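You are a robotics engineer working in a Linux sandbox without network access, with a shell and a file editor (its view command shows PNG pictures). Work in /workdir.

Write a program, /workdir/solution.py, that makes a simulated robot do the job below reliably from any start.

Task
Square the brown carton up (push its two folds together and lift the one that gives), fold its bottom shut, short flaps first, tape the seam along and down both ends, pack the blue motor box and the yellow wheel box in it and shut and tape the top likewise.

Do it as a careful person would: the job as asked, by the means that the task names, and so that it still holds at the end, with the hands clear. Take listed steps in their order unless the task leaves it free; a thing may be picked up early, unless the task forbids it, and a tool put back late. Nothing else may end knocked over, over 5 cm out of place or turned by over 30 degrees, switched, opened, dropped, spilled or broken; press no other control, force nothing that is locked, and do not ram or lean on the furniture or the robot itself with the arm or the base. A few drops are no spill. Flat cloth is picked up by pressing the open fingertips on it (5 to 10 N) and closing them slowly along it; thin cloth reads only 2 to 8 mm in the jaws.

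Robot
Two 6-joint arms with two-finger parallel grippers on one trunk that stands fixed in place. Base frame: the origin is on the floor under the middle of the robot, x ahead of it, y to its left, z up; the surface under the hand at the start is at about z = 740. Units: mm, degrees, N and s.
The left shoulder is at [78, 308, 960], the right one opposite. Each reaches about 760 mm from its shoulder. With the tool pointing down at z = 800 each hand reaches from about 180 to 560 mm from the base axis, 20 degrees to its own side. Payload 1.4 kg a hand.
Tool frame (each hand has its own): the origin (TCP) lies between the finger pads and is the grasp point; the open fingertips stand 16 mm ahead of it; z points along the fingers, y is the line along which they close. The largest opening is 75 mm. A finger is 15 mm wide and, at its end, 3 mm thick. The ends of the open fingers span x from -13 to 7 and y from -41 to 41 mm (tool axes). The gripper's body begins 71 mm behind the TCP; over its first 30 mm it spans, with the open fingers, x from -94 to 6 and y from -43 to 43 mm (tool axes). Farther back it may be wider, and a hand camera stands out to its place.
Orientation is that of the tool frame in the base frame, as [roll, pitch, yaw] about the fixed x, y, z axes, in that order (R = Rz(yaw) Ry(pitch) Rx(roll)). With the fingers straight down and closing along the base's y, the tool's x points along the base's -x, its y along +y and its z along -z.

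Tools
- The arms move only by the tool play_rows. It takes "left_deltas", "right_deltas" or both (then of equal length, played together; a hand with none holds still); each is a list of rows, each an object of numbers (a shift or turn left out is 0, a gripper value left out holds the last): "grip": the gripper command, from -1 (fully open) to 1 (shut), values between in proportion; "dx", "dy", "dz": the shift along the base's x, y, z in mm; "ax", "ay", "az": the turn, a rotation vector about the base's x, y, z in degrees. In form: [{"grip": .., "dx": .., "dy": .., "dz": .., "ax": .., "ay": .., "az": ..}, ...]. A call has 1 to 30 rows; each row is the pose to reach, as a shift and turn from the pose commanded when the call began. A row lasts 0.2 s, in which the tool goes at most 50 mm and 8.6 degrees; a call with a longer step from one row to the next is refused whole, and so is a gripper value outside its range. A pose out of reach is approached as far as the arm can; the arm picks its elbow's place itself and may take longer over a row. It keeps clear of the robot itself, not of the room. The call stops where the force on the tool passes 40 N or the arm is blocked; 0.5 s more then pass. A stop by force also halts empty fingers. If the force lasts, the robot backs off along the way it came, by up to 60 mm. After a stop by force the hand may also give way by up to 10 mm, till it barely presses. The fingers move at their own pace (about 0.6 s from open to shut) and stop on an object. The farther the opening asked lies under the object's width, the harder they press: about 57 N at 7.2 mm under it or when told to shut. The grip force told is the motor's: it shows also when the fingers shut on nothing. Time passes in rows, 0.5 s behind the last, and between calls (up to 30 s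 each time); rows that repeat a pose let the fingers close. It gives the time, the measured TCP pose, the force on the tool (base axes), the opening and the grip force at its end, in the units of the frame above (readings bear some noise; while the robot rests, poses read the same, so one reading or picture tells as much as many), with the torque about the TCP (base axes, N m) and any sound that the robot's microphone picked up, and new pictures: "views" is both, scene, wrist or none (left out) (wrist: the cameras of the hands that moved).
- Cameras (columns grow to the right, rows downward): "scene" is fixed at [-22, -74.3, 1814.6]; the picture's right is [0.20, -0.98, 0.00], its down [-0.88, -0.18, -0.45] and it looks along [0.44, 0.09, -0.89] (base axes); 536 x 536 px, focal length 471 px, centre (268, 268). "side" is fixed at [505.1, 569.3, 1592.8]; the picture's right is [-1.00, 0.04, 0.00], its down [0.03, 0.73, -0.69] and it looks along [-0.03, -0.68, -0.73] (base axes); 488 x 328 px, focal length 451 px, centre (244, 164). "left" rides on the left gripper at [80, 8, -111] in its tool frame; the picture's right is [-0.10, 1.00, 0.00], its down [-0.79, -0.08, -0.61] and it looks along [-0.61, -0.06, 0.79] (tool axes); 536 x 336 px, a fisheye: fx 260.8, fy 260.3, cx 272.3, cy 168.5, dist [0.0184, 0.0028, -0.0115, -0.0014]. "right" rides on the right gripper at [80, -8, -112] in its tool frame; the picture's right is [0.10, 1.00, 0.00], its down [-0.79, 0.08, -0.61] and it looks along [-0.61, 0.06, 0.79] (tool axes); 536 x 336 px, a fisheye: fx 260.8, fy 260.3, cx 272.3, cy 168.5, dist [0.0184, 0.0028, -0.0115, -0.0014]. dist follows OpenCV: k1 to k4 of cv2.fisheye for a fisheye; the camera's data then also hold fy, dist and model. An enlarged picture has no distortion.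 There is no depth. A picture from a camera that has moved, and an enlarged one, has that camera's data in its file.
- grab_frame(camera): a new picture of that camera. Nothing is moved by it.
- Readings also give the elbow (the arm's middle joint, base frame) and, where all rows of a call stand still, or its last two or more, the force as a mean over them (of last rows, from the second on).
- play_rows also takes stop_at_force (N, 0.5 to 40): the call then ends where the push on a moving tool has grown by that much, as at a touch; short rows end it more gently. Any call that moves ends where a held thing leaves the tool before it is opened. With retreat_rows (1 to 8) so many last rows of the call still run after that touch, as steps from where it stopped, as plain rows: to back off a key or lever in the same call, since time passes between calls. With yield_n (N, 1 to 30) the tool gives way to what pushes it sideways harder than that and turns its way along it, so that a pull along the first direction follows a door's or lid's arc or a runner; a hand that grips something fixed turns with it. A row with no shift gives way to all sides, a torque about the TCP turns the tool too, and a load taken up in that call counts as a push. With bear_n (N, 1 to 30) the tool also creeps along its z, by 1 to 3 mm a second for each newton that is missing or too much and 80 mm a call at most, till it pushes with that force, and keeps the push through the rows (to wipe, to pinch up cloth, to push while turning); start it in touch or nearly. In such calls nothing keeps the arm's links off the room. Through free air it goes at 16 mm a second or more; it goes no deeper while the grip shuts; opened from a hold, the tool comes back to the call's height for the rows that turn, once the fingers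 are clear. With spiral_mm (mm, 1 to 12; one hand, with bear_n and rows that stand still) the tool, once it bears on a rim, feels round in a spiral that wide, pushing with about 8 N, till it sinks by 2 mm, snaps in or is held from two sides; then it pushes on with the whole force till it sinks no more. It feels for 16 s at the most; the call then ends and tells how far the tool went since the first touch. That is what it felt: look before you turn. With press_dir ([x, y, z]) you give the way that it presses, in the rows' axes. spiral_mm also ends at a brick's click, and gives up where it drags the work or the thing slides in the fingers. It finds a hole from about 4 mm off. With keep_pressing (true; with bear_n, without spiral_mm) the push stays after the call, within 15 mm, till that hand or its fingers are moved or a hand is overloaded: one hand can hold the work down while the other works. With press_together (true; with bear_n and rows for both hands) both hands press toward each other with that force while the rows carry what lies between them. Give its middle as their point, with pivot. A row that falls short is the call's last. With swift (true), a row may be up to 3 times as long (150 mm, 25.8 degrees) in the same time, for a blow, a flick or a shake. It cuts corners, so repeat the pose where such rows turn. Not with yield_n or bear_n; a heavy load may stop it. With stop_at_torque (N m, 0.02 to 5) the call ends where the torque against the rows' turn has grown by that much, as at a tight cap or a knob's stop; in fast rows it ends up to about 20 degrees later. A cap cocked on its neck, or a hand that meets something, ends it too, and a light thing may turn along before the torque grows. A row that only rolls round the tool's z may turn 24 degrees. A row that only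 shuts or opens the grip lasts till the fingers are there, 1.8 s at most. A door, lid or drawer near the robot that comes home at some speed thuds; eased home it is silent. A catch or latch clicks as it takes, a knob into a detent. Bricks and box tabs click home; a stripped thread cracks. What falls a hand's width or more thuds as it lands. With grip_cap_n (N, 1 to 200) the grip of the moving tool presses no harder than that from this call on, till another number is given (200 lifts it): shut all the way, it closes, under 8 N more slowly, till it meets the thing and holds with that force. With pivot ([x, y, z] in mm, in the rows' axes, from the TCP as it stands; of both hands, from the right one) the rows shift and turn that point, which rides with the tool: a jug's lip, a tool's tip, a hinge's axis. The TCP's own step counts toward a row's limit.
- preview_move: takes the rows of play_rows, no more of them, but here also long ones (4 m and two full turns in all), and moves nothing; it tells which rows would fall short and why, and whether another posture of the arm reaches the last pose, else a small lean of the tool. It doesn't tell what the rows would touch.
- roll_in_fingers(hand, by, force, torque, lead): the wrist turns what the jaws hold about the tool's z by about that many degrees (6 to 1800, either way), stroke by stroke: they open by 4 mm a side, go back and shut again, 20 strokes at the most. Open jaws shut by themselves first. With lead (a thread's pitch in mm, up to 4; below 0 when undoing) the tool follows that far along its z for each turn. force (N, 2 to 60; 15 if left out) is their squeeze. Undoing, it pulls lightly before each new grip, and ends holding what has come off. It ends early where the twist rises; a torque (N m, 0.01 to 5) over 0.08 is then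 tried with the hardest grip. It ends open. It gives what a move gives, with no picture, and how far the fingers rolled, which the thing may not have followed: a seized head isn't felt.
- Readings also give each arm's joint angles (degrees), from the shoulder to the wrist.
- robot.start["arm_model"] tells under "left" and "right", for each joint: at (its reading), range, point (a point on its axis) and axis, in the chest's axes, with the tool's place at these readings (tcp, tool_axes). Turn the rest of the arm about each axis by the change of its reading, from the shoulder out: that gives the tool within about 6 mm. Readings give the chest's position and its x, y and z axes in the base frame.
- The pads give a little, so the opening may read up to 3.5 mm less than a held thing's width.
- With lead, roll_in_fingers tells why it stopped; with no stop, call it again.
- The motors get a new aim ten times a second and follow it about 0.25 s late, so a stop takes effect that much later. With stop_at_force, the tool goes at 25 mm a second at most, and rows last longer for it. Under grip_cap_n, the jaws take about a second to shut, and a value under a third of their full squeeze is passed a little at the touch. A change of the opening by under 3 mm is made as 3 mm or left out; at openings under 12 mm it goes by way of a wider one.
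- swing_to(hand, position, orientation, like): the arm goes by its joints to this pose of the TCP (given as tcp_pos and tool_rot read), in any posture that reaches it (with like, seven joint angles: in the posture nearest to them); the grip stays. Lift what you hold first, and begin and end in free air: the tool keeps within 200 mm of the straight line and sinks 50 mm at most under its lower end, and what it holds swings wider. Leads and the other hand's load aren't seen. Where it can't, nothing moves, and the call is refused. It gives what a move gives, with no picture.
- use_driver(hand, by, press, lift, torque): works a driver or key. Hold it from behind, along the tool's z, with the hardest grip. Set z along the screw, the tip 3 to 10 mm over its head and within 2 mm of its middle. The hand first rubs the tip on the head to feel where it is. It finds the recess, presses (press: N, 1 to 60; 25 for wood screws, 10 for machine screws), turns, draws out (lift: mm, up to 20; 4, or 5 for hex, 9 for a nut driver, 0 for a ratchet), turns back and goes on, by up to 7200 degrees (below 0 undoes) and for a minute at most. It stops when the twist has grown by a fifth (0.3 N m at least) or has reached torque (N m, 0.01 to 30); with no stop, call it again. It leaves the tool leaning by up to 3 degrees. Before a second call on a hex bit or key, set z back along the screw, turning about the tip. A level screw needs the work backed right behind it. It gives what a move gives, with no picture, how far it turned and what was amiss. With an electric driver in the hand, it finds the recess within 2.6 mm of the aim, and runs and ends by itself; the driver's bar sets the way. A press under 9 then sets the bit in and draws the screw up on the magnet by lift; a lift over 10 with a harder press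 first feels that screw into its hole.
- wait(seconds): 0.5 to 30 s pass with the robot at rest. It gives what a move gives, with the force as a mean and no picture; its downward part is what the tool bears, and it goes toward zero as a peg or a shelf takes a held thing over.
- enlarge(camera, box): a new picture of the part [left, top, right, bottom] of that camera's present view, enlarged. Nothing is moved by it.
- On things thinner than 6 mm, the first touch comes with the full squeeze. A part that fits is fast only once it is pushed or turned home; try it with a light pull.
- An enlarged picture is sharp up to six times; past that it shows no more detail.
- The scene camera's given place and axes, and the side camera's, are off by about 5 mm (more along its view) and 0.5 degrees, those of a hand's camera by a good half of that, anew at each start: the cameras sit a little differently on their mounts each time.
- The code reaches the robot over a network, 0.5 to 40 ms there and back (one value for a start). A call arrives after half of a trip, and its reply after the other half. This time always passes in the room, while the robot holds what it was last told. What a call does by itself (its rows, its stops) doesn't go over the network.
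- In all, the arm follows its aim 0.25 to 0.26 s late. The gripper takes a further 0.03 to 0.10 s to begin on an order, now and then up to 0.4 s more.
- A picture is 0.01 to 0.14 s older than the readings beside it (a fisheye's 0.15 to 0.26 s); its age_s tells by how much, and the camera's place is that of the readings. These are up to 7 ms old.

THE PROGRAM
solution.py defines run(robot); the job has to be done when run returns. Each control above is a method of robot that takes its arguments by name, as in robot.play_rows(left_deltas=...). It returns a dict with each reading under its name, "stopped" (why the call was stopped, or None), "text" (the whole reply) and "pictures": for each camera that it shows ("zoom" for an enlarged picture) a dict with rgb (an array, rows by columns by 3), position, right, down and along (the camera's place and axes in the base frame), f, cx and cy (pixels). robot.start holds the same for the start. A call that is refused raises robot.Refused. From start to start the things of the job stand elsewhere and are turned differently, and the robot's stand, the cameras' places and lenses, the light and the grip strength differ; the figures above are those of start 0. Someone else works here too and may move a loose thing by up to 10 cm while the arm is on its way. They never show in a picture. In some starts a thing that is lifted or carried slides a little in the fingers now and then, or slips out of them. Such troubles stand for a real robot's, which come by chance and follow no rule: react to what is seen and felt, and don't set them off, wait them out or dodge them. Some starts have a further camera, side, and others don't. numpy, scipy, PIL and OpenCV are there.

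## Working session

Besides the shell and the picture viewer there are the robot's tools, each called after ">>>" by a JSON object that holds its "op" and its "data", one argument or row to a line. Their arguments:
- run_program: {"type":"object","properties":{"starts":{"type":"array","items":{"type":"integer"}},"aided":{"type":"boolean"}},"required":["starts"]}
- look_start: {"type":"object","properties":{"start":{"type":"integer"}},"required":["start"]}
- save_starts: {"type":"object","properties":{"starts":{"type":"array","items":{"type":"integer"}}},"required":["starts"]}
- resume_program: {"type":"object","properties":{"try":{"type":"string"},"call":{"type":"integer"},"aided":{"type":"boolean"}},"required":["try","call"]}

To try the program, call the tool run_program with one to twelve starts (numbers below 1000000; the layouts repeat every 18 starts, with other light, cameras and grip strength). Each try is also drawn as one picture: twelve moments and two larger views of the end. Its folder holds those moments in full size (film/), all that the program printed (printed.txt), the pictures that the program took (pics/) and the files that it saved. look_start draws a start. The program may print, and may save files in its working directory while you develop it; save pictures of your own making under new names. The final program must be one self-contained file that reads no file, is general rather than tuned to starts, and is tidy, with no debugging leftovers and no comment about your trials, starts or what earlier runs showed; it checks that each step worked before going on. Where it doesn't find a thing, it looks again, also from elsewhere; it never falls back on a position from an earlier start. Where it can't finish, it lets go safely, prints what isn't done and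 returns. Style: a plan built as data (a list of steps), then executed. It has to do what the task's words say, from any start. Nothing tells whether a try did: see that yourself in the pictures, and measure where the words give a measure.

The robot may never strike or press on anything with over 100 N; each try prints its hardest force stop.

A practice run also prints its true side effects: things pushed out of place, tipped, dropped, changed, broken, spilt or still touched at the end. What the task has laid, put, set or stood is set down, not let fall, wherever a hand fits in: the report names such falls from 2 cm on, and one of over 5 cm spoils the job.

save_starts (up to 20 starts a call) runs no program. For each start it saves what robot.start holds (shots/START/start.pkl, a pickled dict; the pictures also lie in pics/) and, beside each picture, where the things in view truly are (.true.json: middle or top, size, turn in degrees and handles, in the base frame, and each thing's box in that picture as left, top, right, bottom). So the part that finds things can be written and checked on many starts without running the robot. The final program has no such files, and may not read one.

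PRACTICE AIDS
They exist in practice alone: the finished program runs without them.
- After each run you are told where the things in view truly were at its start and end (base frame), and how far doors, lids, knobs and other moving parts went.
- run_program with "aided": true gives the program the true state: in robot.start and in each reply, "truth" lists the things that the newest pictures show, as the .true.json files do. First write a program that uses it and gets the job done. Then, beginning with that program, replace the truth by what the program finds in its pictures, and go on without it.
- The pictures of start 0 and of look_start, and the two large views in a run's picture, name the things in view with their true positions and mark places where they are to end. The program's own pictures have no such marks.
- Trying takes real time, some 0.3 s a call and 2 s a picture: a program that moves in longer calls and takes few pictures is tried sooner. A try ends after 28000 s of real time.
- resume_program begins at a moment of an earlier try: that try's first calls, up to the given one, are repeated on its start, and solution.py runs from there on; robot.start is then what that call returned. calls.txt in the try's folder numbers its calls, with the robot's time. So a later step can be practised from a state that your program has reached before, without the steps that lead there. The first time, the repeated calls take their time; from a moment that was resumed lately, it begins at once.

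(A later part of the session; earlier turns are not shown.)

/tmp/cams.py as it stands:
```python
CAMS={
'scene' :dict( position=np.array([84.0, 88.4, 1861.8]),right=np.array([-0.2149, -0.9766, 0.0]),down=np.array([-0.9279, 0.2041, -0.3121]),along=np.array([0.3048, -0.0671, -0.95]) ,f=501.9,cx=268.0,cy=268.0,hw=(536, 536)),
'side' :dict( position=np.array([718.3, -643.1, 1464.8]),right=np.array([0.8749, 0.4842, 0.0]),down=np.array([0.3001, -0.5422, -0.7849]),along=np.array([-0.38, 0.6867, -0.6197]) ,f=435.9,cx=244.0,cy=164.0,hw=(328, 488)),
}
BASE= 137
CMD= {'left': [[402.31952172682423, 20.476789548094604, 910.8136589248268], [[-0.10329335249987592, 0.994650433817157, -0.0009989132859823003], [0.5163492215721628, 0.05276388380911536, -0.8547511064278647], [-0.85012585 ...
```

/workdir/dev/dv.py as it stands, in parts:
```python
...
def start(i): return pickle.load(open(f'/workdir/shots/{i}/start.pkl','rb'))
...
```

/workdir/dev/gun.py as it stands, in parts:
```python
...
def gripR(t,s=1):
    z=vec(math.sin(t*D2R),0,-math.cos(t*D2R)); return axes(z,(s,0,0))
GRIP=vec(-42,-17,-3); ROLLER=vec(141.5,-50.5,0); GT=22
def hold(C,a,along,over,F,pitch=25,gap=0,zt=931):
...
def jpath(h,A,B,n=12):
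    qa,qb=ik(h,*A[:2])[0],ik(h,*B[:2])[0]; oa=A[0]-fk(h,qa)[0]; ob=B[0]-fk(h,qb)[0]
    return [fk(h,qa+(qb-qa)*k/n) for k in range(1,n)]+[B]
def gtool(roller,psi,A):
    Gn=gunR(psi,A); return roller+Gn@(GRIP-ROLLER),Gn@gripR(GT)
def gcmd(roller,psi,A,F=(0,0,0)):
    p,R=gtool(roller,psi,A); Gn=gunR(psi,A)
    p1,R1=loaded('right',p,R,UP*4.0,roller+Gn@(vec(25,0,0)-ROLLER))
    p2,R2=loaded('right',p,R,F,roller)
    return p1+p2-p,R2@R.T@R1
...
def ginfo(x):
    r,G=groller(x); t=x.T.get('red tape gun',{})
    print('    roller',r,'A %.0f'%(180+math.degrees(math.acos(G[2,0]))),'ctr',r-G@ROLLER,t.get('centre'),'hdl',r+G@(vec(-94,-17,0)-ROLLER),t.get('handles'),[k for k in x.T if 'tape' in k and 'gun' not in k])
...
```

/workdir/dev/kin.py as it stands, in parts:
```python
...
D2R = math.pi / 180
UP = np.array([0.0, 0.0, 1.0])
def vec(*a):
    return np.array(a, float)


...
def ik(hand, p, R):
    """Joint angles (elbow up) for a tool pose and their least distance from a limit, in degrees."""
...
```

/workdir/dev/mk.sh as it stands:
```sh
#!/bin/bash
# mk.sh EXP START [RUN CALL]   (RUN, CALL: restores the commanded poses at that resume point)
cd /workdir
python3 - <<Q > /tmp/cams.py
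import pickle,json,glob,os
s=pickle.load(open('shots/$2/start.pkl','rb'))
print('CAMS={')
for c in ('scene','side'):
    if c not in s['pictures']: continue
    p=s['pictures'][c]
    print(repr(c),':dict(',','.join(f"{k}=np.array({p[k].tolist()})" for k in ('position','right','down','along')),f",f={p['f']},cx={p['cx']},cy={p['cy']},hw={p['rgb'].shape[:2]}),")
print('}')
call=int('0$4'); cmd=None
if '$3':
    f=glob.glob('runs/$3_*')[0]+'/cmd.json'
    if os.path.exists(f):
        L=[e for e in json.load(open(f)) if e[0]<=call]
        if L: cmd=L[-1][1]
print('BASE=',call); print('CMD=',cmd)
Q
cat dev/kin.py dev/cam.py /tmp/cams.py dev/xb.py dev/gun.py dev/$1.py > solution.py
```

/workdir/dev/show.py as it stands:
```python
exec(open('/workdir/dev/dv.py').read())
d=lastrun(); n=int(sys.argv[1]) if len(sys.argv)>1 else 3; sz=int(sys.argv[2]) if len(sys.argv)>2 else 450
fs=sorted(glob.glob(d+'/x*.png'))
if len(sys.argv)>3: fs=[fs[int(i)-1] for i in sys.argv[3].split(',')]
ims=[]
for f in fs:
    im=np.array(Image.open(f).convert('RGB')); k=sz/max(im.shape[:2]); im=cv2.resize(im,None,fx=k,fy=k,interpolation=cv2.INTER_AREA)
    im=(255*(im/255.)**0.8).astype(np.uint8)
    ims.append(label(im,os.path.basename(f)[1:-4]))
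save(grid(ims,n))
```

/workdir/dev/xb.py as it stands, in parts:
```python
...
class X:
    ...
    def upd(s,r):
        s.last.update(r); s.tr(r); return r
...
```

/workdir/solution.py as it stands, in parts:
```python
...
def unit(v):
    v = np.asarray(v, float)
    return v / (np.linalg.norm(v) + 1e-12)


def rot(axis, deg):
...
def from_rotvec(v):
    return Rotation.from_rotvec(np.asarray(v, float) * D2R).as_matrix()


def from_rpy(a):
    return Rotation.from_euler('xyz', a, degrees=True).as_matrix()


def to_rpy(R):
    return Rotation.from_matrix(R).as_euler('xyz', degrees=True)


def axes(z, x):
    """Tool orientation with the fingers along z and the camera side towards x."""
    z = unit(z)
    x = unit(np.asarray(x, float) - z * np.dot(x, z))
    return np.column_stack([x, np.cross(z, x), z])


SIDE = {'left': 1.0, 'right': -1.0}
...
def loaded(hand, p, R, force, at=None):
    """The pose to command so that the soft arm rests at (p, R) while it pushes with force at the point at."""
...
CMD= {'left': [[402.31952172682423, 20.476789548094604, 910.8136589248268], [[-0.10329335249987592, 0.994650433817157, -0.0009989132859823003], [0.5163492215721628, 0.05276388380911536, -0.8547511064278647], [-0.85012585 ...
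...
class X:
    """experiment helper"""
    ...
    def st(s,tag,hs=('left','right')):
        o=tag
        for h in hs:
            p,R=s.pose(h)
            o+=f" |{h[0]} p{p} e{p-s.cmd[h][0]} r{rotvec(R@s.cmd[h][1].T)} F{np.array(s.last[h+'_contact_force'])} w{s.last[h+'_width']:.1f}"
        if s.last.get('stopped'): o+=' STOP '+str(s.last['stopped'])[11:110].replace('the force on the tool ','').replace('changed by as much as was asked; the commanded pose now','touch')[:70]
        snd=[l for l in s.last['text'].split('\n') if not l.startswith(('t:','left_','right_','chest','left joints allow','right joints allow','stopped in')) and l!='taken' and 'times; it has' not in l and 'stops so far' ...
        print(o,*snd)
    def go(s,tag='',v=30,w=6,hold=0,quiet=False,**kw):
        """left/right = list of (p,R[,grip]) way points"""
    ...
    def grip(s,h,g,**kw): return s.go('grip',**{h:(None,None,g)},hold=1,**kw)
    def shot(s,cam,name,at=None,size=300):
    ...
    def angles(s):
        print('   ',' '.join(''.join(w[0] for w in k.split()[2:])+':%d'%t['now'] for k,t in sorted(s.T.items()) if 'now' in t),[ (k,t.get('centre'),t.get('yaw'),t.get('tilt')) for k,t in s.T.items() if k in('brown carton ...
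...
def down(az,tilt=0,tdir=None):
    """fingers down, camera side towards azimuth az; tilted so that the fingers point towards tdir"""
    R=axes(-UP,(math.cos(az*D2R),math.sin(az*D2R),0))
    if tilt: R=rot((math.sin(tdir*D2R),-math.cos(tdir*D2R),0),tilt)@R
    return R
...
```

>>> {"op": "resume_program", "data": {
  "try": "035_start9",
  "call": 137,
  "aided": true
}}

```text
start 9: the program ran to its end; ended at 292 s after 17 calls; force stops 0; side effects: carton back bottom is still touched; tape gun is still touched; carton front bottom is still touched; picture: runs/037_start9/film.png
truly, at the start (base frame, mm): blue motor box middle [545.0, 365.0, 764.0], turned -132.0 degrees; brown carton inside top [385.0, 85.0, 828.0], turned -90.0 degrees; yellow wheel box middle [311.0, 380.0, 760.0], turned 75.0 degrees; red tape gun middle [454.0, -346.0, 769.0], turned 10.0 degrees; brown carton right bottom flap middle [340.0, -120.0, 745.0], turned to -0.0 degrees (shut 90.0, open 0.0); brown carton right wall middle [430.0, -120.0, 745.0], turned to 2.0 degrees (shut 90.0, open 0.0); brown carton back bottom flap middle [336.0, -85.0, 752.0], turned to 0.0 degrees (shut 90.0, open 0.0); brown carton back wall middle [430.0, -85.0, 752.0], turned to 178.0 degrees (shut 90.0, open 0.0); brown carton right top flap middle [520.0, -120.0, 745.0], turned to -0.0 degrees (shut 90.0, open 0.0); brown carton back top flap middle [524.0, -85.0, 752.0], turned to 0.0 degrees (shut 90.0, open 0.0)
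truly, at the end (base frame, mm): brown carton middle [438.0, 96.0, 876.0], turned -179.0 degrees; blue motor box middle [545.0, 365.0, 764.0], turned -132.0 degrees; brown carton inside top [439.0, 9.0, 921.0], turned -179.0 degrees; yellow wheel box middle [311.0, 380.0, 760.0], turned 75.0 degrees; brown carton right bottom flap middle [360.0, 8.0, 923.0], turned to 90.0 degrees (shut 90.0, open 0.0); red tape gun middle [599.0, 8.0, 1024.0], turned 7.0 degrees; brown carton right wall middle [317.0, 7.0, 876.0], turned to 89.8 degrees (shut 90.0, open 0.0); brown carton back bottom flap middle [439.0, -35.0, 927.0], turned to 90.3 degrees (shut 90.0, open 0.0); brown carton front bottom flap middle [438.0, 53.0, 930.0], turned to 86.2 degrees (shut 90.0, open 0.0); brown carton back wall middle [440.0, -78.0, 876.0], turned to 90.2 degrees (shut 90.0, open 0.0); brown carton left bottom flap middle [517.0, 10.0, 923.0], turned to 90.0 degrees (shut 90.0, open 0.0); brown carton right top flap middle [317.0, 8.0, 786.0], turned to -0.0 degrees (shut 90.0, open 0.0); brown carton left wall middle [561.0, 10.0, 876.0], turned to 89.8 degrees (shut 90.0, open 0.0); brown carton back top flap middle [440.0, -78.0, 783.0], turned to -0.6 degrees (shut 90.0, open 0.0); brown carton left top flap middle [560.0, 10.0, 787.0], turned to 1.0 degrees (shut 90.0, open 0.0); leaflet middle [729.0, 0.0, 873.0], turned -90.0 degrees
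truly, parts that move: brown carton right bottom flap turns from 90 (shut) to 0 (open) degrees: -0 at the start, -0 to 90 on the way, 90 at the end; brown carton right wall turns from 90 (shut) to 0 (open) degrees: 2 at the start, 2 to 89.8 on the way, 89.8 at the end; brown carton back bottom flap turns from 90 (shut) to 0 (open) degrees: 0 at the start, 0 to 90.3 on the way, 90.3 at the end; brown carton back wall turns from 90 (shut) to 0 (open) degrees: 178 at the start, 90.2 to 178 on the way, 90.2 at the end; brown carton right top flap turns from 90 (shut) to 0 (open) degrees: -0 at the start, -0 to -0 on the way, -0 at the end; brown carton back top flap turns from 90 (shut) to 0 (open) degrees: 0 at the start, -0.6 to 0 on the way, -0.6 at the end; brown carton front bottom flap turns from 90 (shut) to 0 (open) degrees: 84.2 at the start, 84.1 to 86.3 on the way, 86.2 at the end; brown carton left bottom flap turns from 90 (shut) to 0 (open) degrees: 90 at the start, 90 to 90 on the way, 90 at the end
-25. ] r[ -1.1 -12.5  -1.4] F[ 5.9  3.1 -4.2] w21.9 right hand out of reach, approached as far as the arm can: row 1 (row 1: the arm is stretched; short by 3.0 mm and 1.0 degrees)
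4 roller [581.6  13.  876.8] w [ -0.2 -57.3  -1. ] F [-0.3 -0.1 -3.9] Fread [5.9, 3.1, -4.2] []
  IK! w right (-23.93081027896628, 6) [ 19.3  58.5  13.8  66.9  26.6 -45.1]
w |r p[ 576.3   12.8 1066.6] e[  7.7  -7.8 -29.7] r[ -0.9 -12.6  -1.6] F[-3.3 -0.6 -4.1] w21.9 right hand out of reach, approached as far as the arm can: row 1 (row 1: the arm is stretched; short by 4.0 mm and 1.0 degrees)
4 roller [580.8  13.8 880.1] w [ -0.4 -57.3  -1.2] F [-0.3 -0.1 -3.9] Fread [-3.3, -0.6, -4.1] []
    bbf:90 btf:0 bw:90 fbf:86 lbf:90 ltf:1 lw:89 rbf:90 rtf:0 rw:89 [('brown carton', [438.0, 96.0, 876.0], -179.0, 90)]
  IK! w right (-23.76965111839554, 6) [ 19.4  58.5  13.8  67.9  26.1 -43.7]
w |r p[ 576.    13.2 1066.9] e[ 12.9  -7.7 -28.4] r[ -1.  -14.9  -1.5] F[-2.  -0.4 -3.4] w21.9 right hand out of reach, approached as far as the arm can: row 1 (row 1: the arm is stretched; short by 4.0 mm and 2.0 degrees)
5 roller [580.2  14.  880.4] w [ -0.3 -57.3  -1.2] F [-0.3 -0.1 -3.9] Fread [-2.0, -0.4, -3.4] []
  IK! w right (-26.268553963897602, 7) [ 19.4  57.8  13.8  68.6  26.1 -43.7]
w |r p[ 575.5   13.  1067.1] e[ 12.4  -7.8 -36.2] r[ -1.  -14.9  -1.5] F[ 2.6  0.1 -2.8] w21.9 right hand out of reach, approached as far as the arm can: row 1 (row 1: the arm is stretched; short by 3.0 mm and 1.0 degrees)
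5 roller [579.7  13.8 880.6] w [ -0.3 -57.3  -1.2] F [-0.3 -0.1 -3.9] Fread [2.6, 0.1, -2.8] []
  IK! w right (-26.112911739737683, 8) [ 19.5  57.9  13.8  69.7  25.5 -42.3]
w |r p[ 575.1   13.1 1068.8] e[ 17.4  -8.  -33.7] r[ -0.9 -17.4  -1.4] F[ 0.  -0.2 -4.2] w21.9 right hand out of reach, approached as far as the arm can: row 1 (row 1: the arm is stretched; short by 4.0 mm and 1.0 degrees)
6 roller [579.4  14.3 882.3] w [ -0.3 -57.3  -1.3] F [-0.3 -0.1 -3.9] Fread [0.0, -0.2, -4.2] []
  IK! w right (-28.66435279129871, 9) [ 19.5  57.2  13.8  70.4  25.5 -42.3]
w |r p[ 575.    12.8 1068.8] e[ 17.4  -8.3 -41.8] r[ -0.9 -17.3  -1.5] F[ 5.1  1.7 -4.1] w21.9 right hand out of reach, approached as far as the arm can: row 1 (row 1: the arm is stretched; short by 4.0 mm and 1.0 degrees)
6 roller [579.2  14.  882.3] w [ -0.4 -57.3  -1.3] F [-0.3 -0.1 -3.9] Fread [5.1, 1.7, -4.1] []
    bbf:90 btf:0 bw:90 fbf:86 lbf:90 ltf:1 lw:89 rbf:90 rtf:0 rw:89 [('brown carton', [438.0, 96.0, 876.0], -179.0, 90)]
```

```bash
cd /workdir; python3 dev/show.py 3 530
```

```text
(no output)
```

View /workdir/v/a.png

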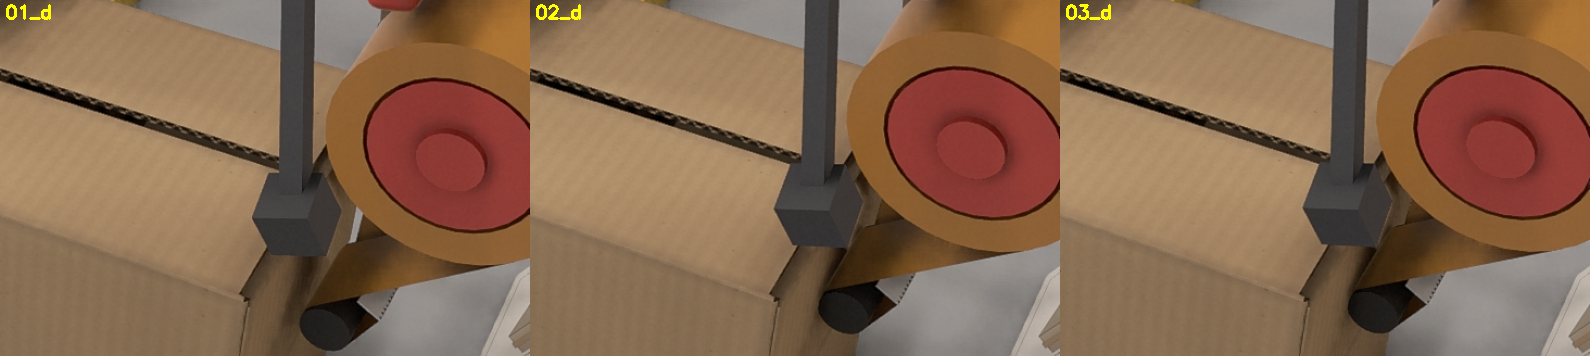

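```bash
cd /workdir
cat > dev/g2.py <<'P'
exec(open('/workdir/dev/dv.py').read()); exec(open('/workdir/dev/gun.py').read())
def margin(C,psi,verbose=False):
    T=vec(math.cos(psi*D2R),math.sin(psi*D2R),0); out=[]
    for zt in (931,850):
        for s,dz,A,F in ((-156,-55,355,0*T),(-136,-55,355,4*T),(-136,-5,345,4*T+2*UP),(-120,12,340,2*T-5*UP),(0,12,330,2*T-5*UP),(124,12,318,2*T-5*UP),(136,-10,315,-4*T-2*UP),(136,-66,315,-4*T-2*UP),(146,-66,330,-4*T),(166,-30,330,0*T)):
            r=vec(*C,zt+dz)+T*s
            q,m=ik('right',*gtool(r,psi,A))
            if m>0: m=min(m,ik('right',*gcmd(r,psi,A,F))[1])
            out.append(int(m))
    return out if verbose else min(out)
if __name__=='__main__':
  for C in ((350,40),(430,10),(470,60),(500,-140)):
    for GT in (-10,0,10,20,28):
        print(C,GT,*['%d:%4d'%(psi,margin(C,psi)) for psi in range(110,200,10)])
P
python3 dev/g2.py
```

```text
(350, 40) -10 110:  -6 120:  -3 130:   0 140:   0 150:  -5 160: -13 170: -23 180: -36 190: -54
(350, 40) 0 110:  15 120:  19 130:  20 140:  19 150:  11 160:   4 170:  -1 180:  -8 190: -14
(350, 40) 10 110:   0 120:  20 130:  26 140:  33 150:  31 160:  24 170:  15 180:   3 190:  -5
(350, 40) 20 110: -36 120:  -1 130:  21 140:  27 150:  34 160:  35 170:  22 180:  10 190:  -7
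(350, 40) 28 110: -67 120: -30 130:   4 140:  25 150:  30 160:  37 170:  22 180:   2 190: -19
(430, 10) -10 110:   0 120:   0 130:   3 140:  -1 150:  -8 160: -16 170: -26 180: -37 190: -58
(430, 10) 0 110:  19 120:  21 130:  23 140:  15 150:   7 160:   0 170:  -4 180:  -8 190: -10
(430, 10) 10 110:  13 120:  29 130:  36 140:  34 150:  26 160:  19 170:  10 180:  -2 190: -31
(430, 10) 20 110: -16 120:  16 130:  30 140:  38 150:  42 160:  24 170:   1 180: -22 190: -48
(430, 10) 28 110: -44 120:  -8 130:  24 140:  33 150:  29 160:   8 170: -12 180: -35 190: -58
(470, 60) -10 110:   2 120:   6 130:  10 140:   7 150:   0 160:  -6 170: -13 180: -21 190: -39
(470, 60) 0 110:   2 120:  26 130:  30 140:  23 150:  14 160:   7 170:   1 180: -13 190: -33
(470, 60) 10 110: -18 120:  12 130:  40 140:  40 150:  31 160:  16 170:  -6 180: -29 190: -56
(470, 60) 20 110: -46 120: -12 130:  19 140:  40 150:  20 160:  -1 170: -24 180: -48 190: -74
(470, 60) 28 110: -73 120: -36 130:  -2 140:  23 150:   3 160: -17 170: -39 180: -61 190: -85
(500, -140) -10 110:   1 120:  -2 130: -10 140: -19 150: -29 160: -43 170: -65 180:-163 190:-132
(500, -140) 0 110:  21 120:  14 130:   6 140:   0 150:  -5 160: -10 170: -12 180: -98 190:-113
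(500, -140) 10 110:  35 120:  33 130:  25 140:  19 150:   7 160:  -1 170: -25 180: -66 190:-104
(500, -140) 20 110:  29 120:  36 130:  39 140:  26 150:   8 160: -15 170: -42 180: -70 190: -96
(500, -140) 28 110:  26 120:  32 130:  35 140:  14 150:  -6 160: -28 170: -51 180: -74 190: -95
```

```bash
cd /workdir
cat > dev/dry.py <<'P'
import sys,pickle,os,io,contextlib
src=open('/workdir/solution.py').read(); os.chdir('/tmp'); exec(src)
class Mock:
    def __init__(s):
        s.start=pickle.load(open('/workdir/shots/9/start.pkl','rb')); s.st=dict(s.start)
        if CMD:
            for h,c in CMD.items(): s.st[h+'_tcp_pos']=c[0]; s.st[h+'_tool_rot']=to_rpy(np.array(c[1]))
        s.start=dict(s.st)
    def play_rows(s,**kw):
        for h in SIDE:
            if h+'_deltas' in kw:
                r=kw[h+'_deltas'][-1]
                s.st[h+'_tcp_pos']=np.array(s.st[h+'_tcp_pos'])+[r[k] for k in('dx','dy','dz')]
                s.st[h+'_tool_rot']=to_rpy(from_rotvec([r[k] for k in('ax','ay','az')])@from_rpy(s.st[h+'_tool_rot']))
        return {**s.st,'stopped':None,'text':''}
    def wait(s,**kw): return {**s.st,'stopped':None,'text':''}
    def grab_frame(s,camera): return s.st
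    def enlarge(s,**kw): return {'pictures':{'zoom':s.st['pictures']['scene']}}
f=io.StringIO()
with contextlib.redirect_stdout(f): run(Mock())
L=[l for l in f.getvalue().split('\n') if 'IK!' in l]; print('\n'.join(L[:12]) or 'IK ok')
P
python3 - <<'P'
s=open('/workdir/dev/gun.py').read()
s=s.replace("GRIP=vec(-42,-17,-3); ROLLER=vec(141.5,-50.5,0); GT=22","GRIP=vec(-38,-17,-3); ROLLER=vec(141.5,-50.5,0); GT=15")
s+='''
def dirv(az): return vec(math.cos(az*D2R),math.sin(az*D2R),0)
def straddle(C,T,along,z,F,pitch=55,side=0):
    R=axes(-T*math.sin(pitch*D2R)-UP*math.cos(pitch*D2R),-UP); P=C+T*along+UP*z+np.cross(T,UP)*side
    return (*loaded('left',P-R@vec(7,0,16),R,-UP*F,P),-1)
'''
open('/workdir/dev/gun.py','w').write(s)
P
cat > dev/e18.py <<'P'
def run(robot):
    x=X(robot)
    def look(at=(436,8,900),size=500):
        x.shot('scene','s',at=at,size=size); T=dict(x.T); x.shot('side','d',at=at,size=size); x.T={**T,**x.T}; x.angles()
    C=vec(437,7,0)
    def pf(yaw,back=0,g=0.0,up=0):
        Z=rot(UP,yaw); a=Z@vec(0,-1,0); n=Z@vec(1,0,0)
        R=axes(-UP+a*math.tan(60*D2R),-a)
        return C+n*87-a*90+UP*(985+up)-R[:,2]*back,R,g
    B=vec(488,-331,0)
    x.go('a',right=[((380,-200,1030),down(180,30,0)),(B+UP*880,down(150),-0.3)],left=jpath('left',x.cmd['left'],pf(-1,70,0,20)),quiet=True)
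    x.go('b',right=(B+UP*825,down(150)),left=pf(-1),quiet=True)
    x.go('c',right=(B+UP*803,down(150)),v=5,quiet=True)
    x.grip('right',1,quiet=True)
    x.go('t',right=[(B+UP*809,down(150)),(B+UP*809+vec(-20,-20,0),down(230))],w=4,quiet=True)
    x.grip('right',-0.3,quiet=True)
    x.go('t',right=(B+UP*880+vec(-20,-20,0),down(230)),w=4,quiet=True)
    x.grip('left',1,quiet=True)
    x.go('yaw',left=[pf(y,0,1) for y in range(9,70,10)],v=15,w=5)
    x.grip('left',0,quiet=True)
    x.go('b',left=pf(69,70,0,20),quiet=True); look()
    T=dirv(160); a=np.cross(T,UP)
    def lf(h,phi,s_=60,gap=0,F=3,t=40,pitch=30):
        s=SIDE[h]; i=-s*a
        z=unit(-UP+i*math.tan(t*D2R)-T*math.tan((pitch if h=='left' else 0)*D2R)*1.5); R=axes(z,T if h=='left' else -i)
        e=UP*math.cos(phi*D2R)+i*math.sin(phi*D2R); m=i*math.cos(phi*D2R)-UP*math.sin(phi*D2R)
        P=C-i*85+UP*927+e*s_-m*(6+gap)
        return (*loaded(h,P-z*16-R[:,0]*(4 if h=='right' else 0),R,m*F,P),1)
    def both(*ws): return {h:[lf(h,*w) for w in ws] for h in SIDE}
    x.go('a',right=jpath('right',x.cmd['right'],lf('right',0,60,50,0)),left=[lf('left',0,110,50,0),lf('left',0,60,50,0)],quiet=True)
    x.go('b',**both((0,60,0,0),(15,),(30,),(45,),(60,),(75,),(92,55,0,5)),v=8); look()
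    x.go('l',left=[lf('left',60,60,0,0),lf('left',30,90,0,0),straddle(C,T,30,1020,0,side=15)],quiet=True)
    x.go('l',left=[straddle(C,T,30,970,2,side=10),straddle(C,T,30,931,5),straddle(C,T,30,931,18)],v=8); look()
    G=rot(UP,90); g=vec(475,-389,769); R=G@gripR(GT); p=g+G@GRIP
    x.go('r',right=[lf('right',90,50,40,0),lf('right',0,100,60,0)],quiet=True)
    x.go('g',right=jpath('right',x.cmd['right'],(p+UP*70,R,-0.2))+[(p,R)],quiet=True)
    x.grip('right',1,quiet=True)
    x.go('g',right=(p+UP*70,R),v=15,quiet=True)
    x.go('g',right=jpath('right',x.cmd['right'],gcmd(C-T*170-a*120+UP*900,160,355))+[gcmd(C-T*160+UP*880,160,355)],hold=2); look(); ginfo(x)
P
bash dev/mk.sh e18 9; python3 dev/dry.py
```

```text
  IK! a left (np.float64(-17.915651304201248), 33) [ -1.3  57.5  13.8 105.9  33.4 -85.6]
  IK! b left (np.float64(-2.3335140399246512), 0) [  5.2  51.3  31.1  90.3  30.3 -81.7]
```

```bash
cd /workdir; sed -i 's/math.tan(60\*D2R),-a)/math.tan(66*D2R),-a)/; s/UP\*(985+up)-R\[:,2\]\*back/UP*(980+up)-a*back/; s/pf(-1,70,0,20)/pf(-1,60,0,0)/' dev/e18.py; bash dev/mk.sh e18 9; python3 dev/dry.py
```

```text
IK ok
```

>>> {"op": "resume_program", "data": {
  "try": "029_start9",
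  "call": 71,
  "aided": true
}}

```text
start 9: the program ran to its end; ended at 194 s after 31 calls; force stops 1, the hardest at 42 N; side effects: tape gun is still touched; picture: runs/038_start9/film.png
truly, at the start (base frame, mm): blue motor box middle [545.0, 365.0, 764.0], turned -132.0 degrees; brown carton inside top [385.0, 85.0, 828.0], turned -90.0 degrees; yellow wheel box middle [311.0, 380.0, 760.0], turned 75.0 degrees; red tape gun middle [454.0, -346.0, 769.0], turned 10.0 degrees; brown carton right bottom flap middle [340.0, -120.0, 745.0], turned to -0.0 degrees (shut 90.0, open 0.0); brown carton right wall middle [430.0, -120.0, 745.0], turned to 2.0 degrees (shut 90.0, open 0.0); brown carton back bottom flap middle [336.0, -85.0, 752.0], turned to 0.0 degrees (shut 90.0, open 0.0); brown carton back wall middle [430.0, -85.0, 752.0], turned to 178.0 degrees (shut 90.0, open 0.0); brown carton right top flap middle [520.0, -120.0, 745.0], turned to -0.0 degrees (shut 90.0, open 0.0); brown carton back top flap middle [524.0, -85.0, 752.0], turned to 0.0 degrees (shut 90.0, open 0.0)
truly, at the end (base frame, mm): brown carton middle [409.0, -89.0, 876.0], turned -20.0 degrees; blue motor box middle [545.0, 365.0, 764.0], turned -132.0 degrees; brown carton inside top [438.0, -7.0, 921.0], turned -20.0 degrees; yellow wheel box middle [311.0, 380.0, 760.0], turned 75.0 degrees; brown carton back bottom flap middle [456.0, 46.0, 958.0], turned to 45.0 degrees (shut 90.0, open 0.0); red tape gun middle [614.0, -63.0, 1023.0], turned -15.0 degrees; brown carton left bottom flap middle [364.0, 20.0, 925.0], turned to 87.3 degrees (shut 90.0, open 0.0); brown carton front bottom flap middle [420.0, -57.0, 954.0], turned to 52.2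 degrees (shut 90.0, open 0.0); brown carton right bottom flap middle [512.0, -34.0, 925.0], turned to 87.6 degrees (shut 90.0, open 0.0); brown carton back wall middle [467.0, 75.0, 876.0], turned to 89.9 degrees (shut 90.0, open 0.0); brown carton left wall middle [323.0, 34.0, 876.0], turned to 90.1 degrees (shut 90.0, open 0.0); brown carton right wall middle [552.0, -48.0, 876.0], turned to 90.1 degrees (shut 90.0, open 0.0); brown carton back top flap middle [467.0, 75.0, 783.0], turned to -0.2 degrees (shut 90.0, open 0.0); brown carton left top flap middle [324.0, 34.0, 787.0], turned to 1.1 degrees (shut 90.0, open 0.0); brown carton front top flap middle [409.0, -87.0, 783.0], turned to 1.7 degrees (shut 90.0, open 0.0); brown carton right top flap middle [552.0, -48.0, 787.0], turned to -0.0 degrees (shut 90.0, open 0.0)
truly, parts that move: brown carton right bottom flap turns from 90 (shut) to 0 (open) degrees: -0 at the start, -0 to 90 on the way, 87.6 at the end; brown carton right wall turns from 90 (shut) to 0 (open) degrees: 2 at the start, 2 to 90.6 on the way, 90.1 at the end; brown carton back bottom flap turns from 90 (shut) to 0 (open) degrees: 0 at the start, -1.4 to 90.3 on the way, 45 at the end; brown carton back wall turns from 90 (shut) to 0 (open) degrees: 178 at the start, 89.4 to 178 on the way, 89.9 at the end; brown carton right top flap turns from 90 (shut) to 0 (open) degrees: -0 at the start, -0 to -0 on the way, -0 at the end; brown carton back top flap turns from 90 (shut) to 0 (open) degrees: 0 at the start, -0.2 to 3.5 on the way, -0.2 at the end; brown carton front bottom flap turns from 90 (shut) to 0 (open) degrees: -1.4 at the start, -1.4 to 90.3 on the way, 52.2 at the end; brown carton left bottom flap turns from 90 (shut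) to 0 (open) degrees: 85.9 at the start, 85.6 to 90 on the way, 87.3 at the end
yaw |l p[381.7 122.3 975.8] e[-2.5  1.8 -4.2] r[ 0.8  1.  -0.3] F[ 3.9 -0.9 -0.1] w2.7
    bbf:0 btf:0 bw:92 fbf:-1 ftf:0 lbf:85 ltf:1 lw:87 rbf:85 rtf:0 rw:87 [('brown carton', [396.0, -66.0, 876.0], -20.0, 90)]
b |l p[445.8  47.  939.4] e[ 9.8 -6.2 12.4] r[-2.2 -3.1  0.3] F[-2.2  3.3  6.8] w0.0 |r p[422.3 -31.5 943.2] e[5.6 3.8 9.2] r[ 1.9 -1.8 -0.2] F[-0.6 -1.1 10.6] w0.0
    bbf:90 btf:3 bw:90 fbf:90 ftf:-2 lbf:90 ltf:1 lw:89 rbf:90 rtf:0 rw:89 [('brown carton', [400.0, -68.0, 876.0], -21.0, 90)]
l |l p[433.3  38.3 995.9] e[ 73.  -14.2 106.5] r[-15.4 -22.2  15.1] F[-7.1  9.4  2.6] w74.4 STOP row 16 (left hand): passed its limit at 42 N (the readings are from af
    bbf:45 btf:0 bw:90 fbf:88 ftf:2 lbf:89 ltf:1 lw:89 rbf:89 rtf:0 rw:89 [('brown carton', [398.0, -77.0, 876.0], -21.0, 90)]
g |r p[ 601.   -50.8 1062.8] e[ -7.4  -1.8 -16.6] r[-2.5  2.8  0.3] F[-5.2 -1.4 -5.5] w21.9
    bbf:45 btf:0 bw:89 fbf:52 ftf:1 lbf:87 ltf:1 lw:90 rbf:87 rtf:0 rw:90 [('brown carton', [409.0, -89.0, 876.0], -20.0, 90)]
    roller [586.9 -52.9 880.7] A 353 ctr [ 619.9  -61.2 1027.1] [614.0, -63.0, 1023.0] hdl [ 594.3  -50.5 1118.5] [[590.0, -55.0, 1115.0]] []
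```

```bash
cd /workdir; python3 dev/show.py 4 400; tail -3 $(ls -d runs/* | tail -1)/calls.txt
```

```text
100 194.0 s play_rows
101 194.0 s enlarge
102 194.2 s enlarge
```

View /workdir/v/a.png

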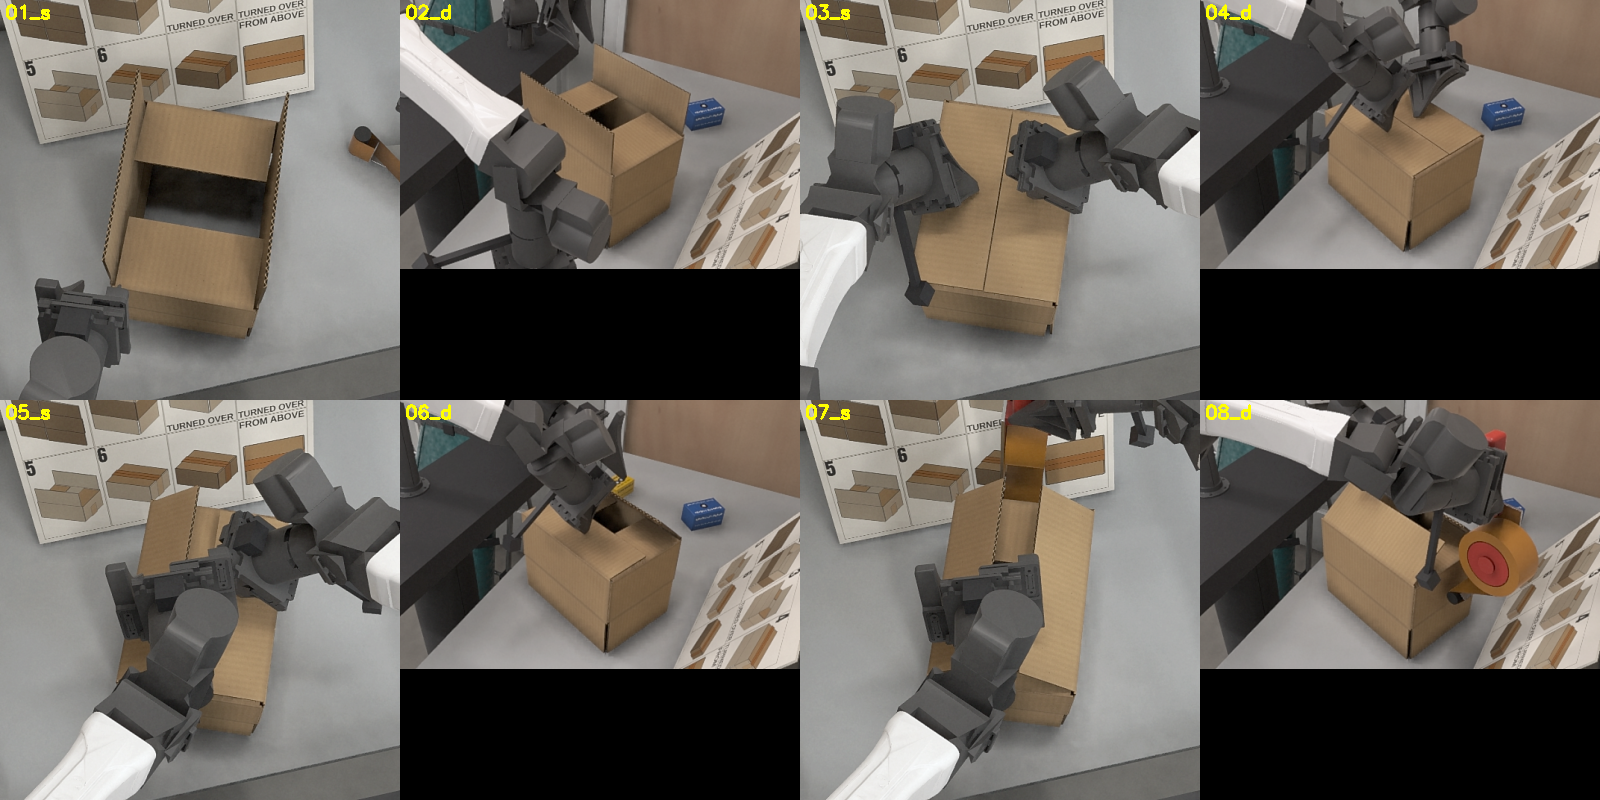

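```bash
cd /workdir; sed -n 72,102p runs/038_start9/calls.txt | tr '\n' ';'; python3 - <<'P'
s=open('/workdir/dev/e18.py').read()
a=s.index("    B=vec(488"); b=s.index("    T=dirv(160)")
s=s[:a]+s[b:]
a=s.index("    x.go('a',right=jpath('right',x.cmd['right'],lf("); b=s.index("    x.go('l',left=[straddle(C,T,30,970")
s=s[:a]+"""    x.upd(x.r.wait(seconds=10))
    x.go('b',**both((60,60,0,0),(30,90,0,0),(10,110,40,0)),quiet=True); look()
    x.go('b',right=lf('right',0,100,120,0),quiet=True)
    x.go('l',left=[straddle(C,T,30,1020,0)],quiet=True)
"""+s[b:]
s=s.replace("straddle(C,T,30,970,2,side=10)","straddle(C,T,30,970,2)").replace("    x.go('r',right=[lf('right',90,50,40,0),lf('right',0,100,60,0)],quiet=True)\n","")
s=s.replace("C=vec(437,7,0)","C=vec(431,13,0)").replace("dirv(160)","dirv(159)")
open('/workdir/dev/e19.py','w').write(s)
P
```

```text
72 133.5 s play_rows;73 134.8 s play_rows;74 135.9 s play_rows;75 137.4 s play_rows;76 138.6 s play_rows;77 143.3 s play_rows;78 144.6 s play_rows;79 145.7 s play_rows;80 146.8 s play_rows;81 150.6 s play_rows;82 152.1 s play_rows;83 153.2 s play_rows;84 153.2 s enlarge;85 153.4 s enlarge;86 158.7 s play_rows;87 164.0 s play_rows;88 164.0 s enlarge;89 164.2 s enlarge;90 167.2 s play_rows;91 170.7 s play_rows;92 170.7 s enlarge;93 170.9 s enlarge;94 172.9 s play_rows;95 179.4 s play_rows;96 181.7 s play_rows;97 182.9 s play_rows;98 184.4 s play_rows;99 190.9 s play_rows;100 194.0 s play_rows;101 194.0 s enlarge;102 194.2 s enlarge;
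```

```bash
cd /workdir; bash dev/mk.sh e19 9 038 87; python3 dev/dry.py
```

```text
IK ok
```

>>> {"op": "resume_program", "data": {
  "try": "038_start9",
  "call": 87,
  "aided": true
}}

```text
start 9: the program ran to its end; ended at 208 s after 17 calls; force stops 1, the hardest at 46 N; side effects: carton front bottom is still touched; picture: runs/039_start9/film.png
truly, at the start (base frame, mm): blue motor box middle [545.0, 365.0, 764.0], turned -132.0 degrees; brown carton inside top [385.0, 85.0, 828.0], turned -90.0 degrees; yellow wheel box middle [311.0, 380.0, 760.0], turned 75.0 degrees; red tape gun middle [454.0, -346.0, 769.0], turned 10.0 degrees; brown carton right bottom flap middle [340.0, -120.0, 745.0], turned to -0.0 degrees (shut 90.0, open 0.0); brown carton right wall middle [430.0, -120.0, 745.0], turned to 2.0 degrees (shut 90.0, open 0.0); brown carton back bottom flap middle [336.0, -85.0, 752.0], turned to 0.0 degrees (shut 90.0, open 0.0); brown carton back wall middle [430.0, -85.0, 752.0], turned to 178.0 degrees (shut 90.0, open 0.0); brown carton right top flap middle [520.0, -120.0, 745.0], turned to -0.0 degrees (shut 90.0, open 0.0); brown carton back top flap middle [524.0, -85.0, 752.0], turned to 0.0 degrees (shut 90.0, open 0.0)
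truly, at the end (base frame, mm): brown carton middle [406.0, -28.0, 876.0], turned -21.0 degrees; blue motor box middle [545.0, 365.0, 764.0], turned -132.0 degrees; brown carton inside top [437.0, 53.0, 921.0], turned -21.0 degrees; yellow wheel box middle [311.0, 380.0, 760.0], turned 75.0 degrees; brown carton front bottom flap middle [419.0, 8.0, 946.0], turned to 63.0 degrees (shut 90.0, open 0.0); brown carton left bottom flap middle [363.0, 81.0, 924.0], turned to 88.2 degrees (shut 90.0, open 0.0); brown carton back bottom flap middle [456.0, 101.0, 953.0], turned to 53.2 degrees (shut 90.0, open 0.0); brown carton left wall middle [323.0, 97.0, 876.0], turned to 89.9 degrees (shut 90.0, open 0.0); brown carton right bottom flap middle [510.0, 24.0, 924.0], turned to 88.2 degrees (shut 90.0, open 0.0); brown carton back wall middle [468.0, 134.0, 876.0], turned to 90.1 degrees (shut 90.0, open 0.0); brown carton front top flap middle [404.0, -32.0, 782.0], turned to -5.2 degrees (shut 90.0, open 0.0); brown carton right wall middle [550.0, 9.0, 876.0], turned to 89.9 degrees (shut 90.0, open 0.0); brown carton left top flap middle [324.0, 96.0, 786.0], turned to 1.3 degrees (shut 90.0, open 0.0); brown carton back top flap middle [466.0, 129.0, 783.0], turned to 6.3 degrees (shut 90.0, open 0.0); brown carton right top flap middle [551.0, 8.0, 786.0], turned to -1.3 degrees (shut 90.0, open 0.0); leaflet middle [729.0, 0.0, 873.0], turned -90.0 degrees
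truly, parts that move: brown carton right bottom flap turns from 90 (shut) to 0 (open) degrees: -0 at the start, -0 to 90 on the way, 88.2 at the end; brown carton right wall turns from 90 (shut) to 0 (open) degrees: 2 at the start, 2 to 91.1 on the way, 89.9 at the end; brown carton back bottom flap turns from 90 (shut) to 0 (open) degrees: 0 at the start, -1.4 to 90.3 on the way, 53.2 at the end; brown carton back wall turns from 90 (shut) to 0 (open) degrees: 178 at the start, 88.9 to 178 on the way, 90.1 at the end; brown carton right top flap turns from 90 (shut) to 0 (open) degrees: -0 at the start, -1.4 to -0 on the way, -1.3 at the end; brown carton back top flap turns from 90 (shut) to 0 (open) degrees: 0 at the start, 0 to 7.2 on the way, 6.3 at the end; brown carton front bottom flap turns from 90 (shut) to 0 (open) degrees: -1.4 at the start, -1.4 to 90.3 on the way, 63 at the end; brown carton left bottom flap turns from 90 (shut) to 0 (open) degrees: 85.9 at the start, 85.6 to 90 on the way, 88.2 at the end
b |l p[441.7  53.6 942. ] e[ -24.   -74.4 -111.5] r[-17.9  21.  -13.7] F[3.4 1.  2.8] w0.0 |r p[426.4   1.7 943.7] e[  37.8   99.3 -114.4] r[-11.9 -16.6  -7.8] F[-0.9 -3.5  6.9] w0.0 STOP row 7 (right hand): passed its limit at 46 N (the readings are from af
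    bbf:88 btf:7 bw:88 fbf:90 ftf:-5 lbf:90 ltf:1 lw:91 rbf:90 rtf:-1 rw:91 [('brown carton', [409.0, -43.0, 876.0], -19.0, 90)]
l |l p[390.   26.3 924.9] e[ 35.8 -33.2  35.4] r[-10.1 -11.2   3.8] F[-1.3  2.3 18.9] w75.0
    bbf:53 btf:7 bw:90 fbf:62 ftf:-5 lbf:88 ltf:1 lw:89 rbf:88 rtf:-1 rw:89 [('brown carton', [405.0, -28.0, 876.0], -21.0, 90)]
g |r p[ 578.7  -50.7 1062.7] e[-22.8  -5.1 -16.7] r[-2.8  3.8  4.9] F[-4.9  0.  -0.8] w0.0
    bbf:53 btf:6 bw:90 fbf:63 ftf:-5 lbf:88 ltf:1 lw:89 rbf:88 rtf:-1 rw:89 [('brown carton', [406.0, -28.0, 876.0], -21.0, 90)]
    roller [561.3 -54.6 880.9] A 354 ctr [ 597.7  -59.7 1026.6] None hdl [ 573.1  -50.8 1118.5] None []
```

```bash
cd /workdir; python3 dev/show.py 4 400 3,4,5,6; tail -3 $(ls -d runs/* | tail -1)/calls.txt
```

```text
102 208.1 s play_rows
103 208.1 s enlarge
104 208.2 s enlarge
```

View /workdir/v/a.png

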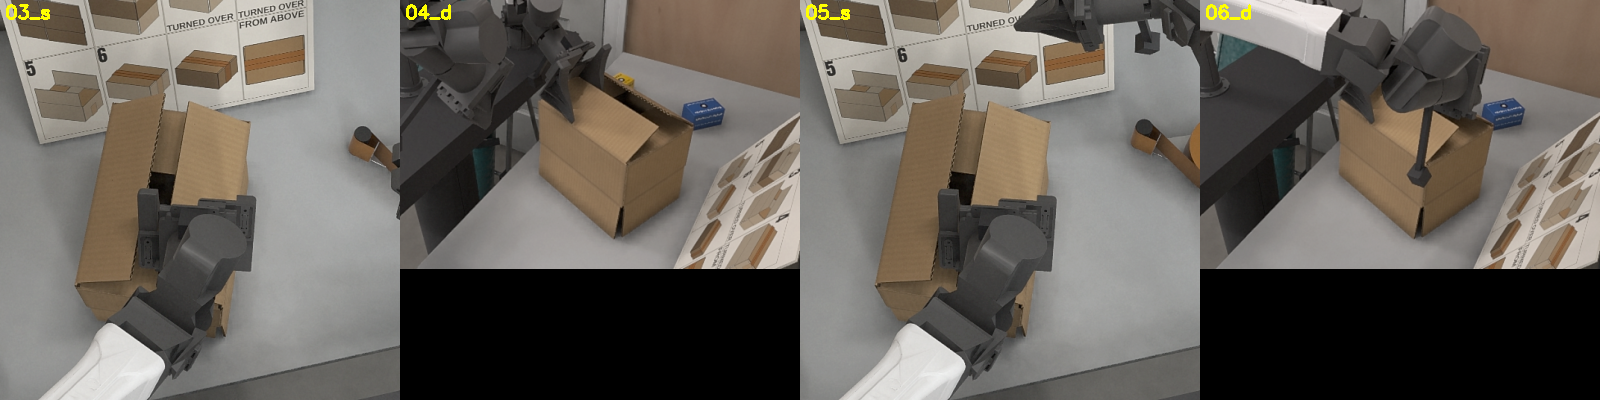

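```bash
cd /workdir; python3 - <<'P'
import json
f='runs/038_start9/cmd.json'; L=json.load(open(f)); json.dump([[e[0]+71,e[1]] for e in L],open(f,'w'))
s=open('dev/e19.py').read()
s=s.replace("(p+UP*70,R,-0.2))+[(p,R)],quiet=True)","(p+UP*70,R,-0.2)),hold=3,quiet=True); x.go('g',right=(p,R),v=15)")
open('dev/e19.py','w').write(s)
P
bash dev/mk.sh e19 9 038 87; python3 dev/dry.py
```

```text
IK ok
```

>>> {"op": "resume_program", "data": {
  "try": "038_start9",
  "call": 87,
  "aided": true
}}

```text
start 9: the program ran to its end; ended at 208 s after 18 calls; force stops 0; side effects: carton back bottom is still touched; carton front bottom is still touched; tape gun is still touched; picture: runs/040_start9/film.png
truly, at the start (base frame, mm): blue motor box middle [545.0, 365.0, 764.0], turned -132.0 degrees; brown carton inside top [385.0, 85.0, 828.0], turned -90.0 degrees; yellow wheel box middle [311.0, 380.0, 760.0], turned 75.0 degrees; red tape gun middle [454.0, -346.0, 769.0], turned 10.0 degrees; brown carton right bottom flap middle [340.0, -120.0, 745.0], turned to -0.0 degrees (shut 90.0, open 0.0); brown carton right wall middle [430.0, -120.0, 745.0], turned to 2.0 degrees (shut 90.0, open 0.0); brown carton back bottom flap middle [336.0, -85.0, 752.0], turned to 0.0 degrees (shut 90.0, open 0.0); brown carton back wall middle [430.0, -85.0, 752.0], turned to 178.0 degrees (shut 90.0, open 0.0); brown carton right top flap middle [520.0, -120.0, 745.0], turned to -0.0 degrees (shut 90.0, open 0.0); brown carton back top flap middle [524.0, -85.0, 752.0], turned to 0.0 degrees (shut 90.0, open 0.0)
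truly, at the end (base frame, mm): brown carton middle [397.0, -69.0, 876.0], turned -21.0 degrees; blue motor box middle [545.0, 365.0, 764.0], turned -132.0 degrees; brown carton inside top [428.0, 12.0, 921.0], turned -21.0 degrees; yellow wheel box middle [311.0, 380.0, 760.0], turned 75.0 degrees; brown carton left bottom flap middle [355.0, 40.0, 923.0], turned to 90.0 degrees (shut 90.0, open 0.0); brown carton front bottom flap middle [412.0, -28.0, 927.0], turned to 90.3 degrees (shut 90.0, open 0.0); brown carton back bottom flap middle [446.0, 53.0, 927.0], turned to 90.3 degrees (shut 90.0, open 0.0); red tape gun middle [611.0, -57.0, 1025.0], turned -9.0 degrees; brown carton left wall middle [315.0, 56.0, 876.0], turned to 89.3 degrees (shut 90.0, open 0.0); brown carton back wall middle [461.0, 93.0, 876.0], turned to 90.7 degrees (shut 90.0, open 0.0); brown carton right bottom flap middle [503.0, -16.0, 923.0], turned to 90.0 degrees (shut 90.0, open 0.0); brown carton left top flap middle [316.0, 56.0, 786.0], turned to 1.0 degrees (shut 90.0, open 0.0); brown carton right wall middle [543.0, -31.0, 876.0], turned to 89.3 degrees (shut 90.0, open 0.0); brown carton back top flap middle [461.0, 92.0, 783.0], turned to 1.2 degrees (shut 90.0, open 0.0); brown carton front top flap middle [397.0, -69.0, 783.0], turned to -0.2 degrees (shut 90.0, open 0.0); brown carton right top flap middle [543.0, -32.0, 787.0], turned to -0.0 degrees (shut 90.0, open 0.0)
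truly, parts that move: brown carton right bottom flap turns from 90 (shut) to 0 (open) degrees: -0 at the start, -0 to 90 on the way, 90 at the end; brown carton right wall turns from 90 (shut) to 0 (open) degrees: 2 at the start, 2 to 89.7 on the way, 89.3 at the end; brown carton back bottom flap turns from 90 (shut) to 0 (open) degrees: 0 at the start, 0 to 90.3 on the way, 90.3 at the end; brown carton back wall turns from 90 (shut) to 0 (open) degrees: 178 at the start, 90.3 to 178 on the way, 90.7 at the end; brown carton right top flap turns from 90 (shut) to 0 (open) degrees: -0 at the start, -0 to -0 on the way, -0 at the end; brown carton back top flap turns from 90 (shut) to 0 (open) degrees: 0 at the start, 0 to 3.4 on the way, 1.2 at the end; brown carton front bottom flap turns from 90 (shut) to 0 (open) degrees: 90.3 at the start, 53.1 to 90.3 on the way, 90.3 at the end; brown carton left bottom flap turns from 90 (shut) to 0 (open) degrees: 90 at the start, 88 to 90 on the way, 90 at the end
    bbf:53 btf:1 bw:90 fbf:53 ftf:0 lbf:88 ltf:1 lw:89 rbf:88 rtf:0 rw:89 [('brown carton', [397.0, -68.0, 876.0], -21.0, 90)]
l |l p[390.7  32.6 930.5] e[ 36.5 -26.9  41. ] r[ -8.7 -10.8   2.1] F[-0.1  0.8 16.7] w74.7
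    bbf:90 btf:1 bw:90 fbf:90 ftf:0 lbf:90 ltf:1 lw:89 rbf:90 rtf:0 rw:89 [('brown carton', [397.0, -69.0, 876.0], -21.0, 90)]
g |r p[ 493.6 -425.9  768.2] e[1.6 1.1 2.2] r[-0.2 -0.3  0. ] F[ 4.1 -2.4 -0.5] w44.7
g |r p[ 597.   -49.3 1065.5] e[ -4.5  -3.7 -13.9] r[-0.7  4.  -0.7] F[ 2.2  1.3 -2.9] w21.9
    bbf:90 btf:1 bw:90 fbf:90 ftf:0 lbf:90 ltf:1 lw:89 rbf:90 rtf:0 rw:89 [('brown carton', [397.0, -69.0, 876.0], -21.0, 90)]
    roller [579.4 -45.5 883.8] A 355 ctr [ 615.   -58.9 1029.1] [611.0, -57.0, 1025.0] hdl [ 591.4  -50.6 1121.3] [[588.0, -50.0, 1117.0]] []
```

```bash
cd /workdir; python3 dev/show.py 4 400 3,4,5,6; tail -3 $(ls -d runs/* | tail -1)/calls.txt
```

```text
103 208.2 s play_rows
104 208.2 s enlarge
105 208.3 s enlarge
```

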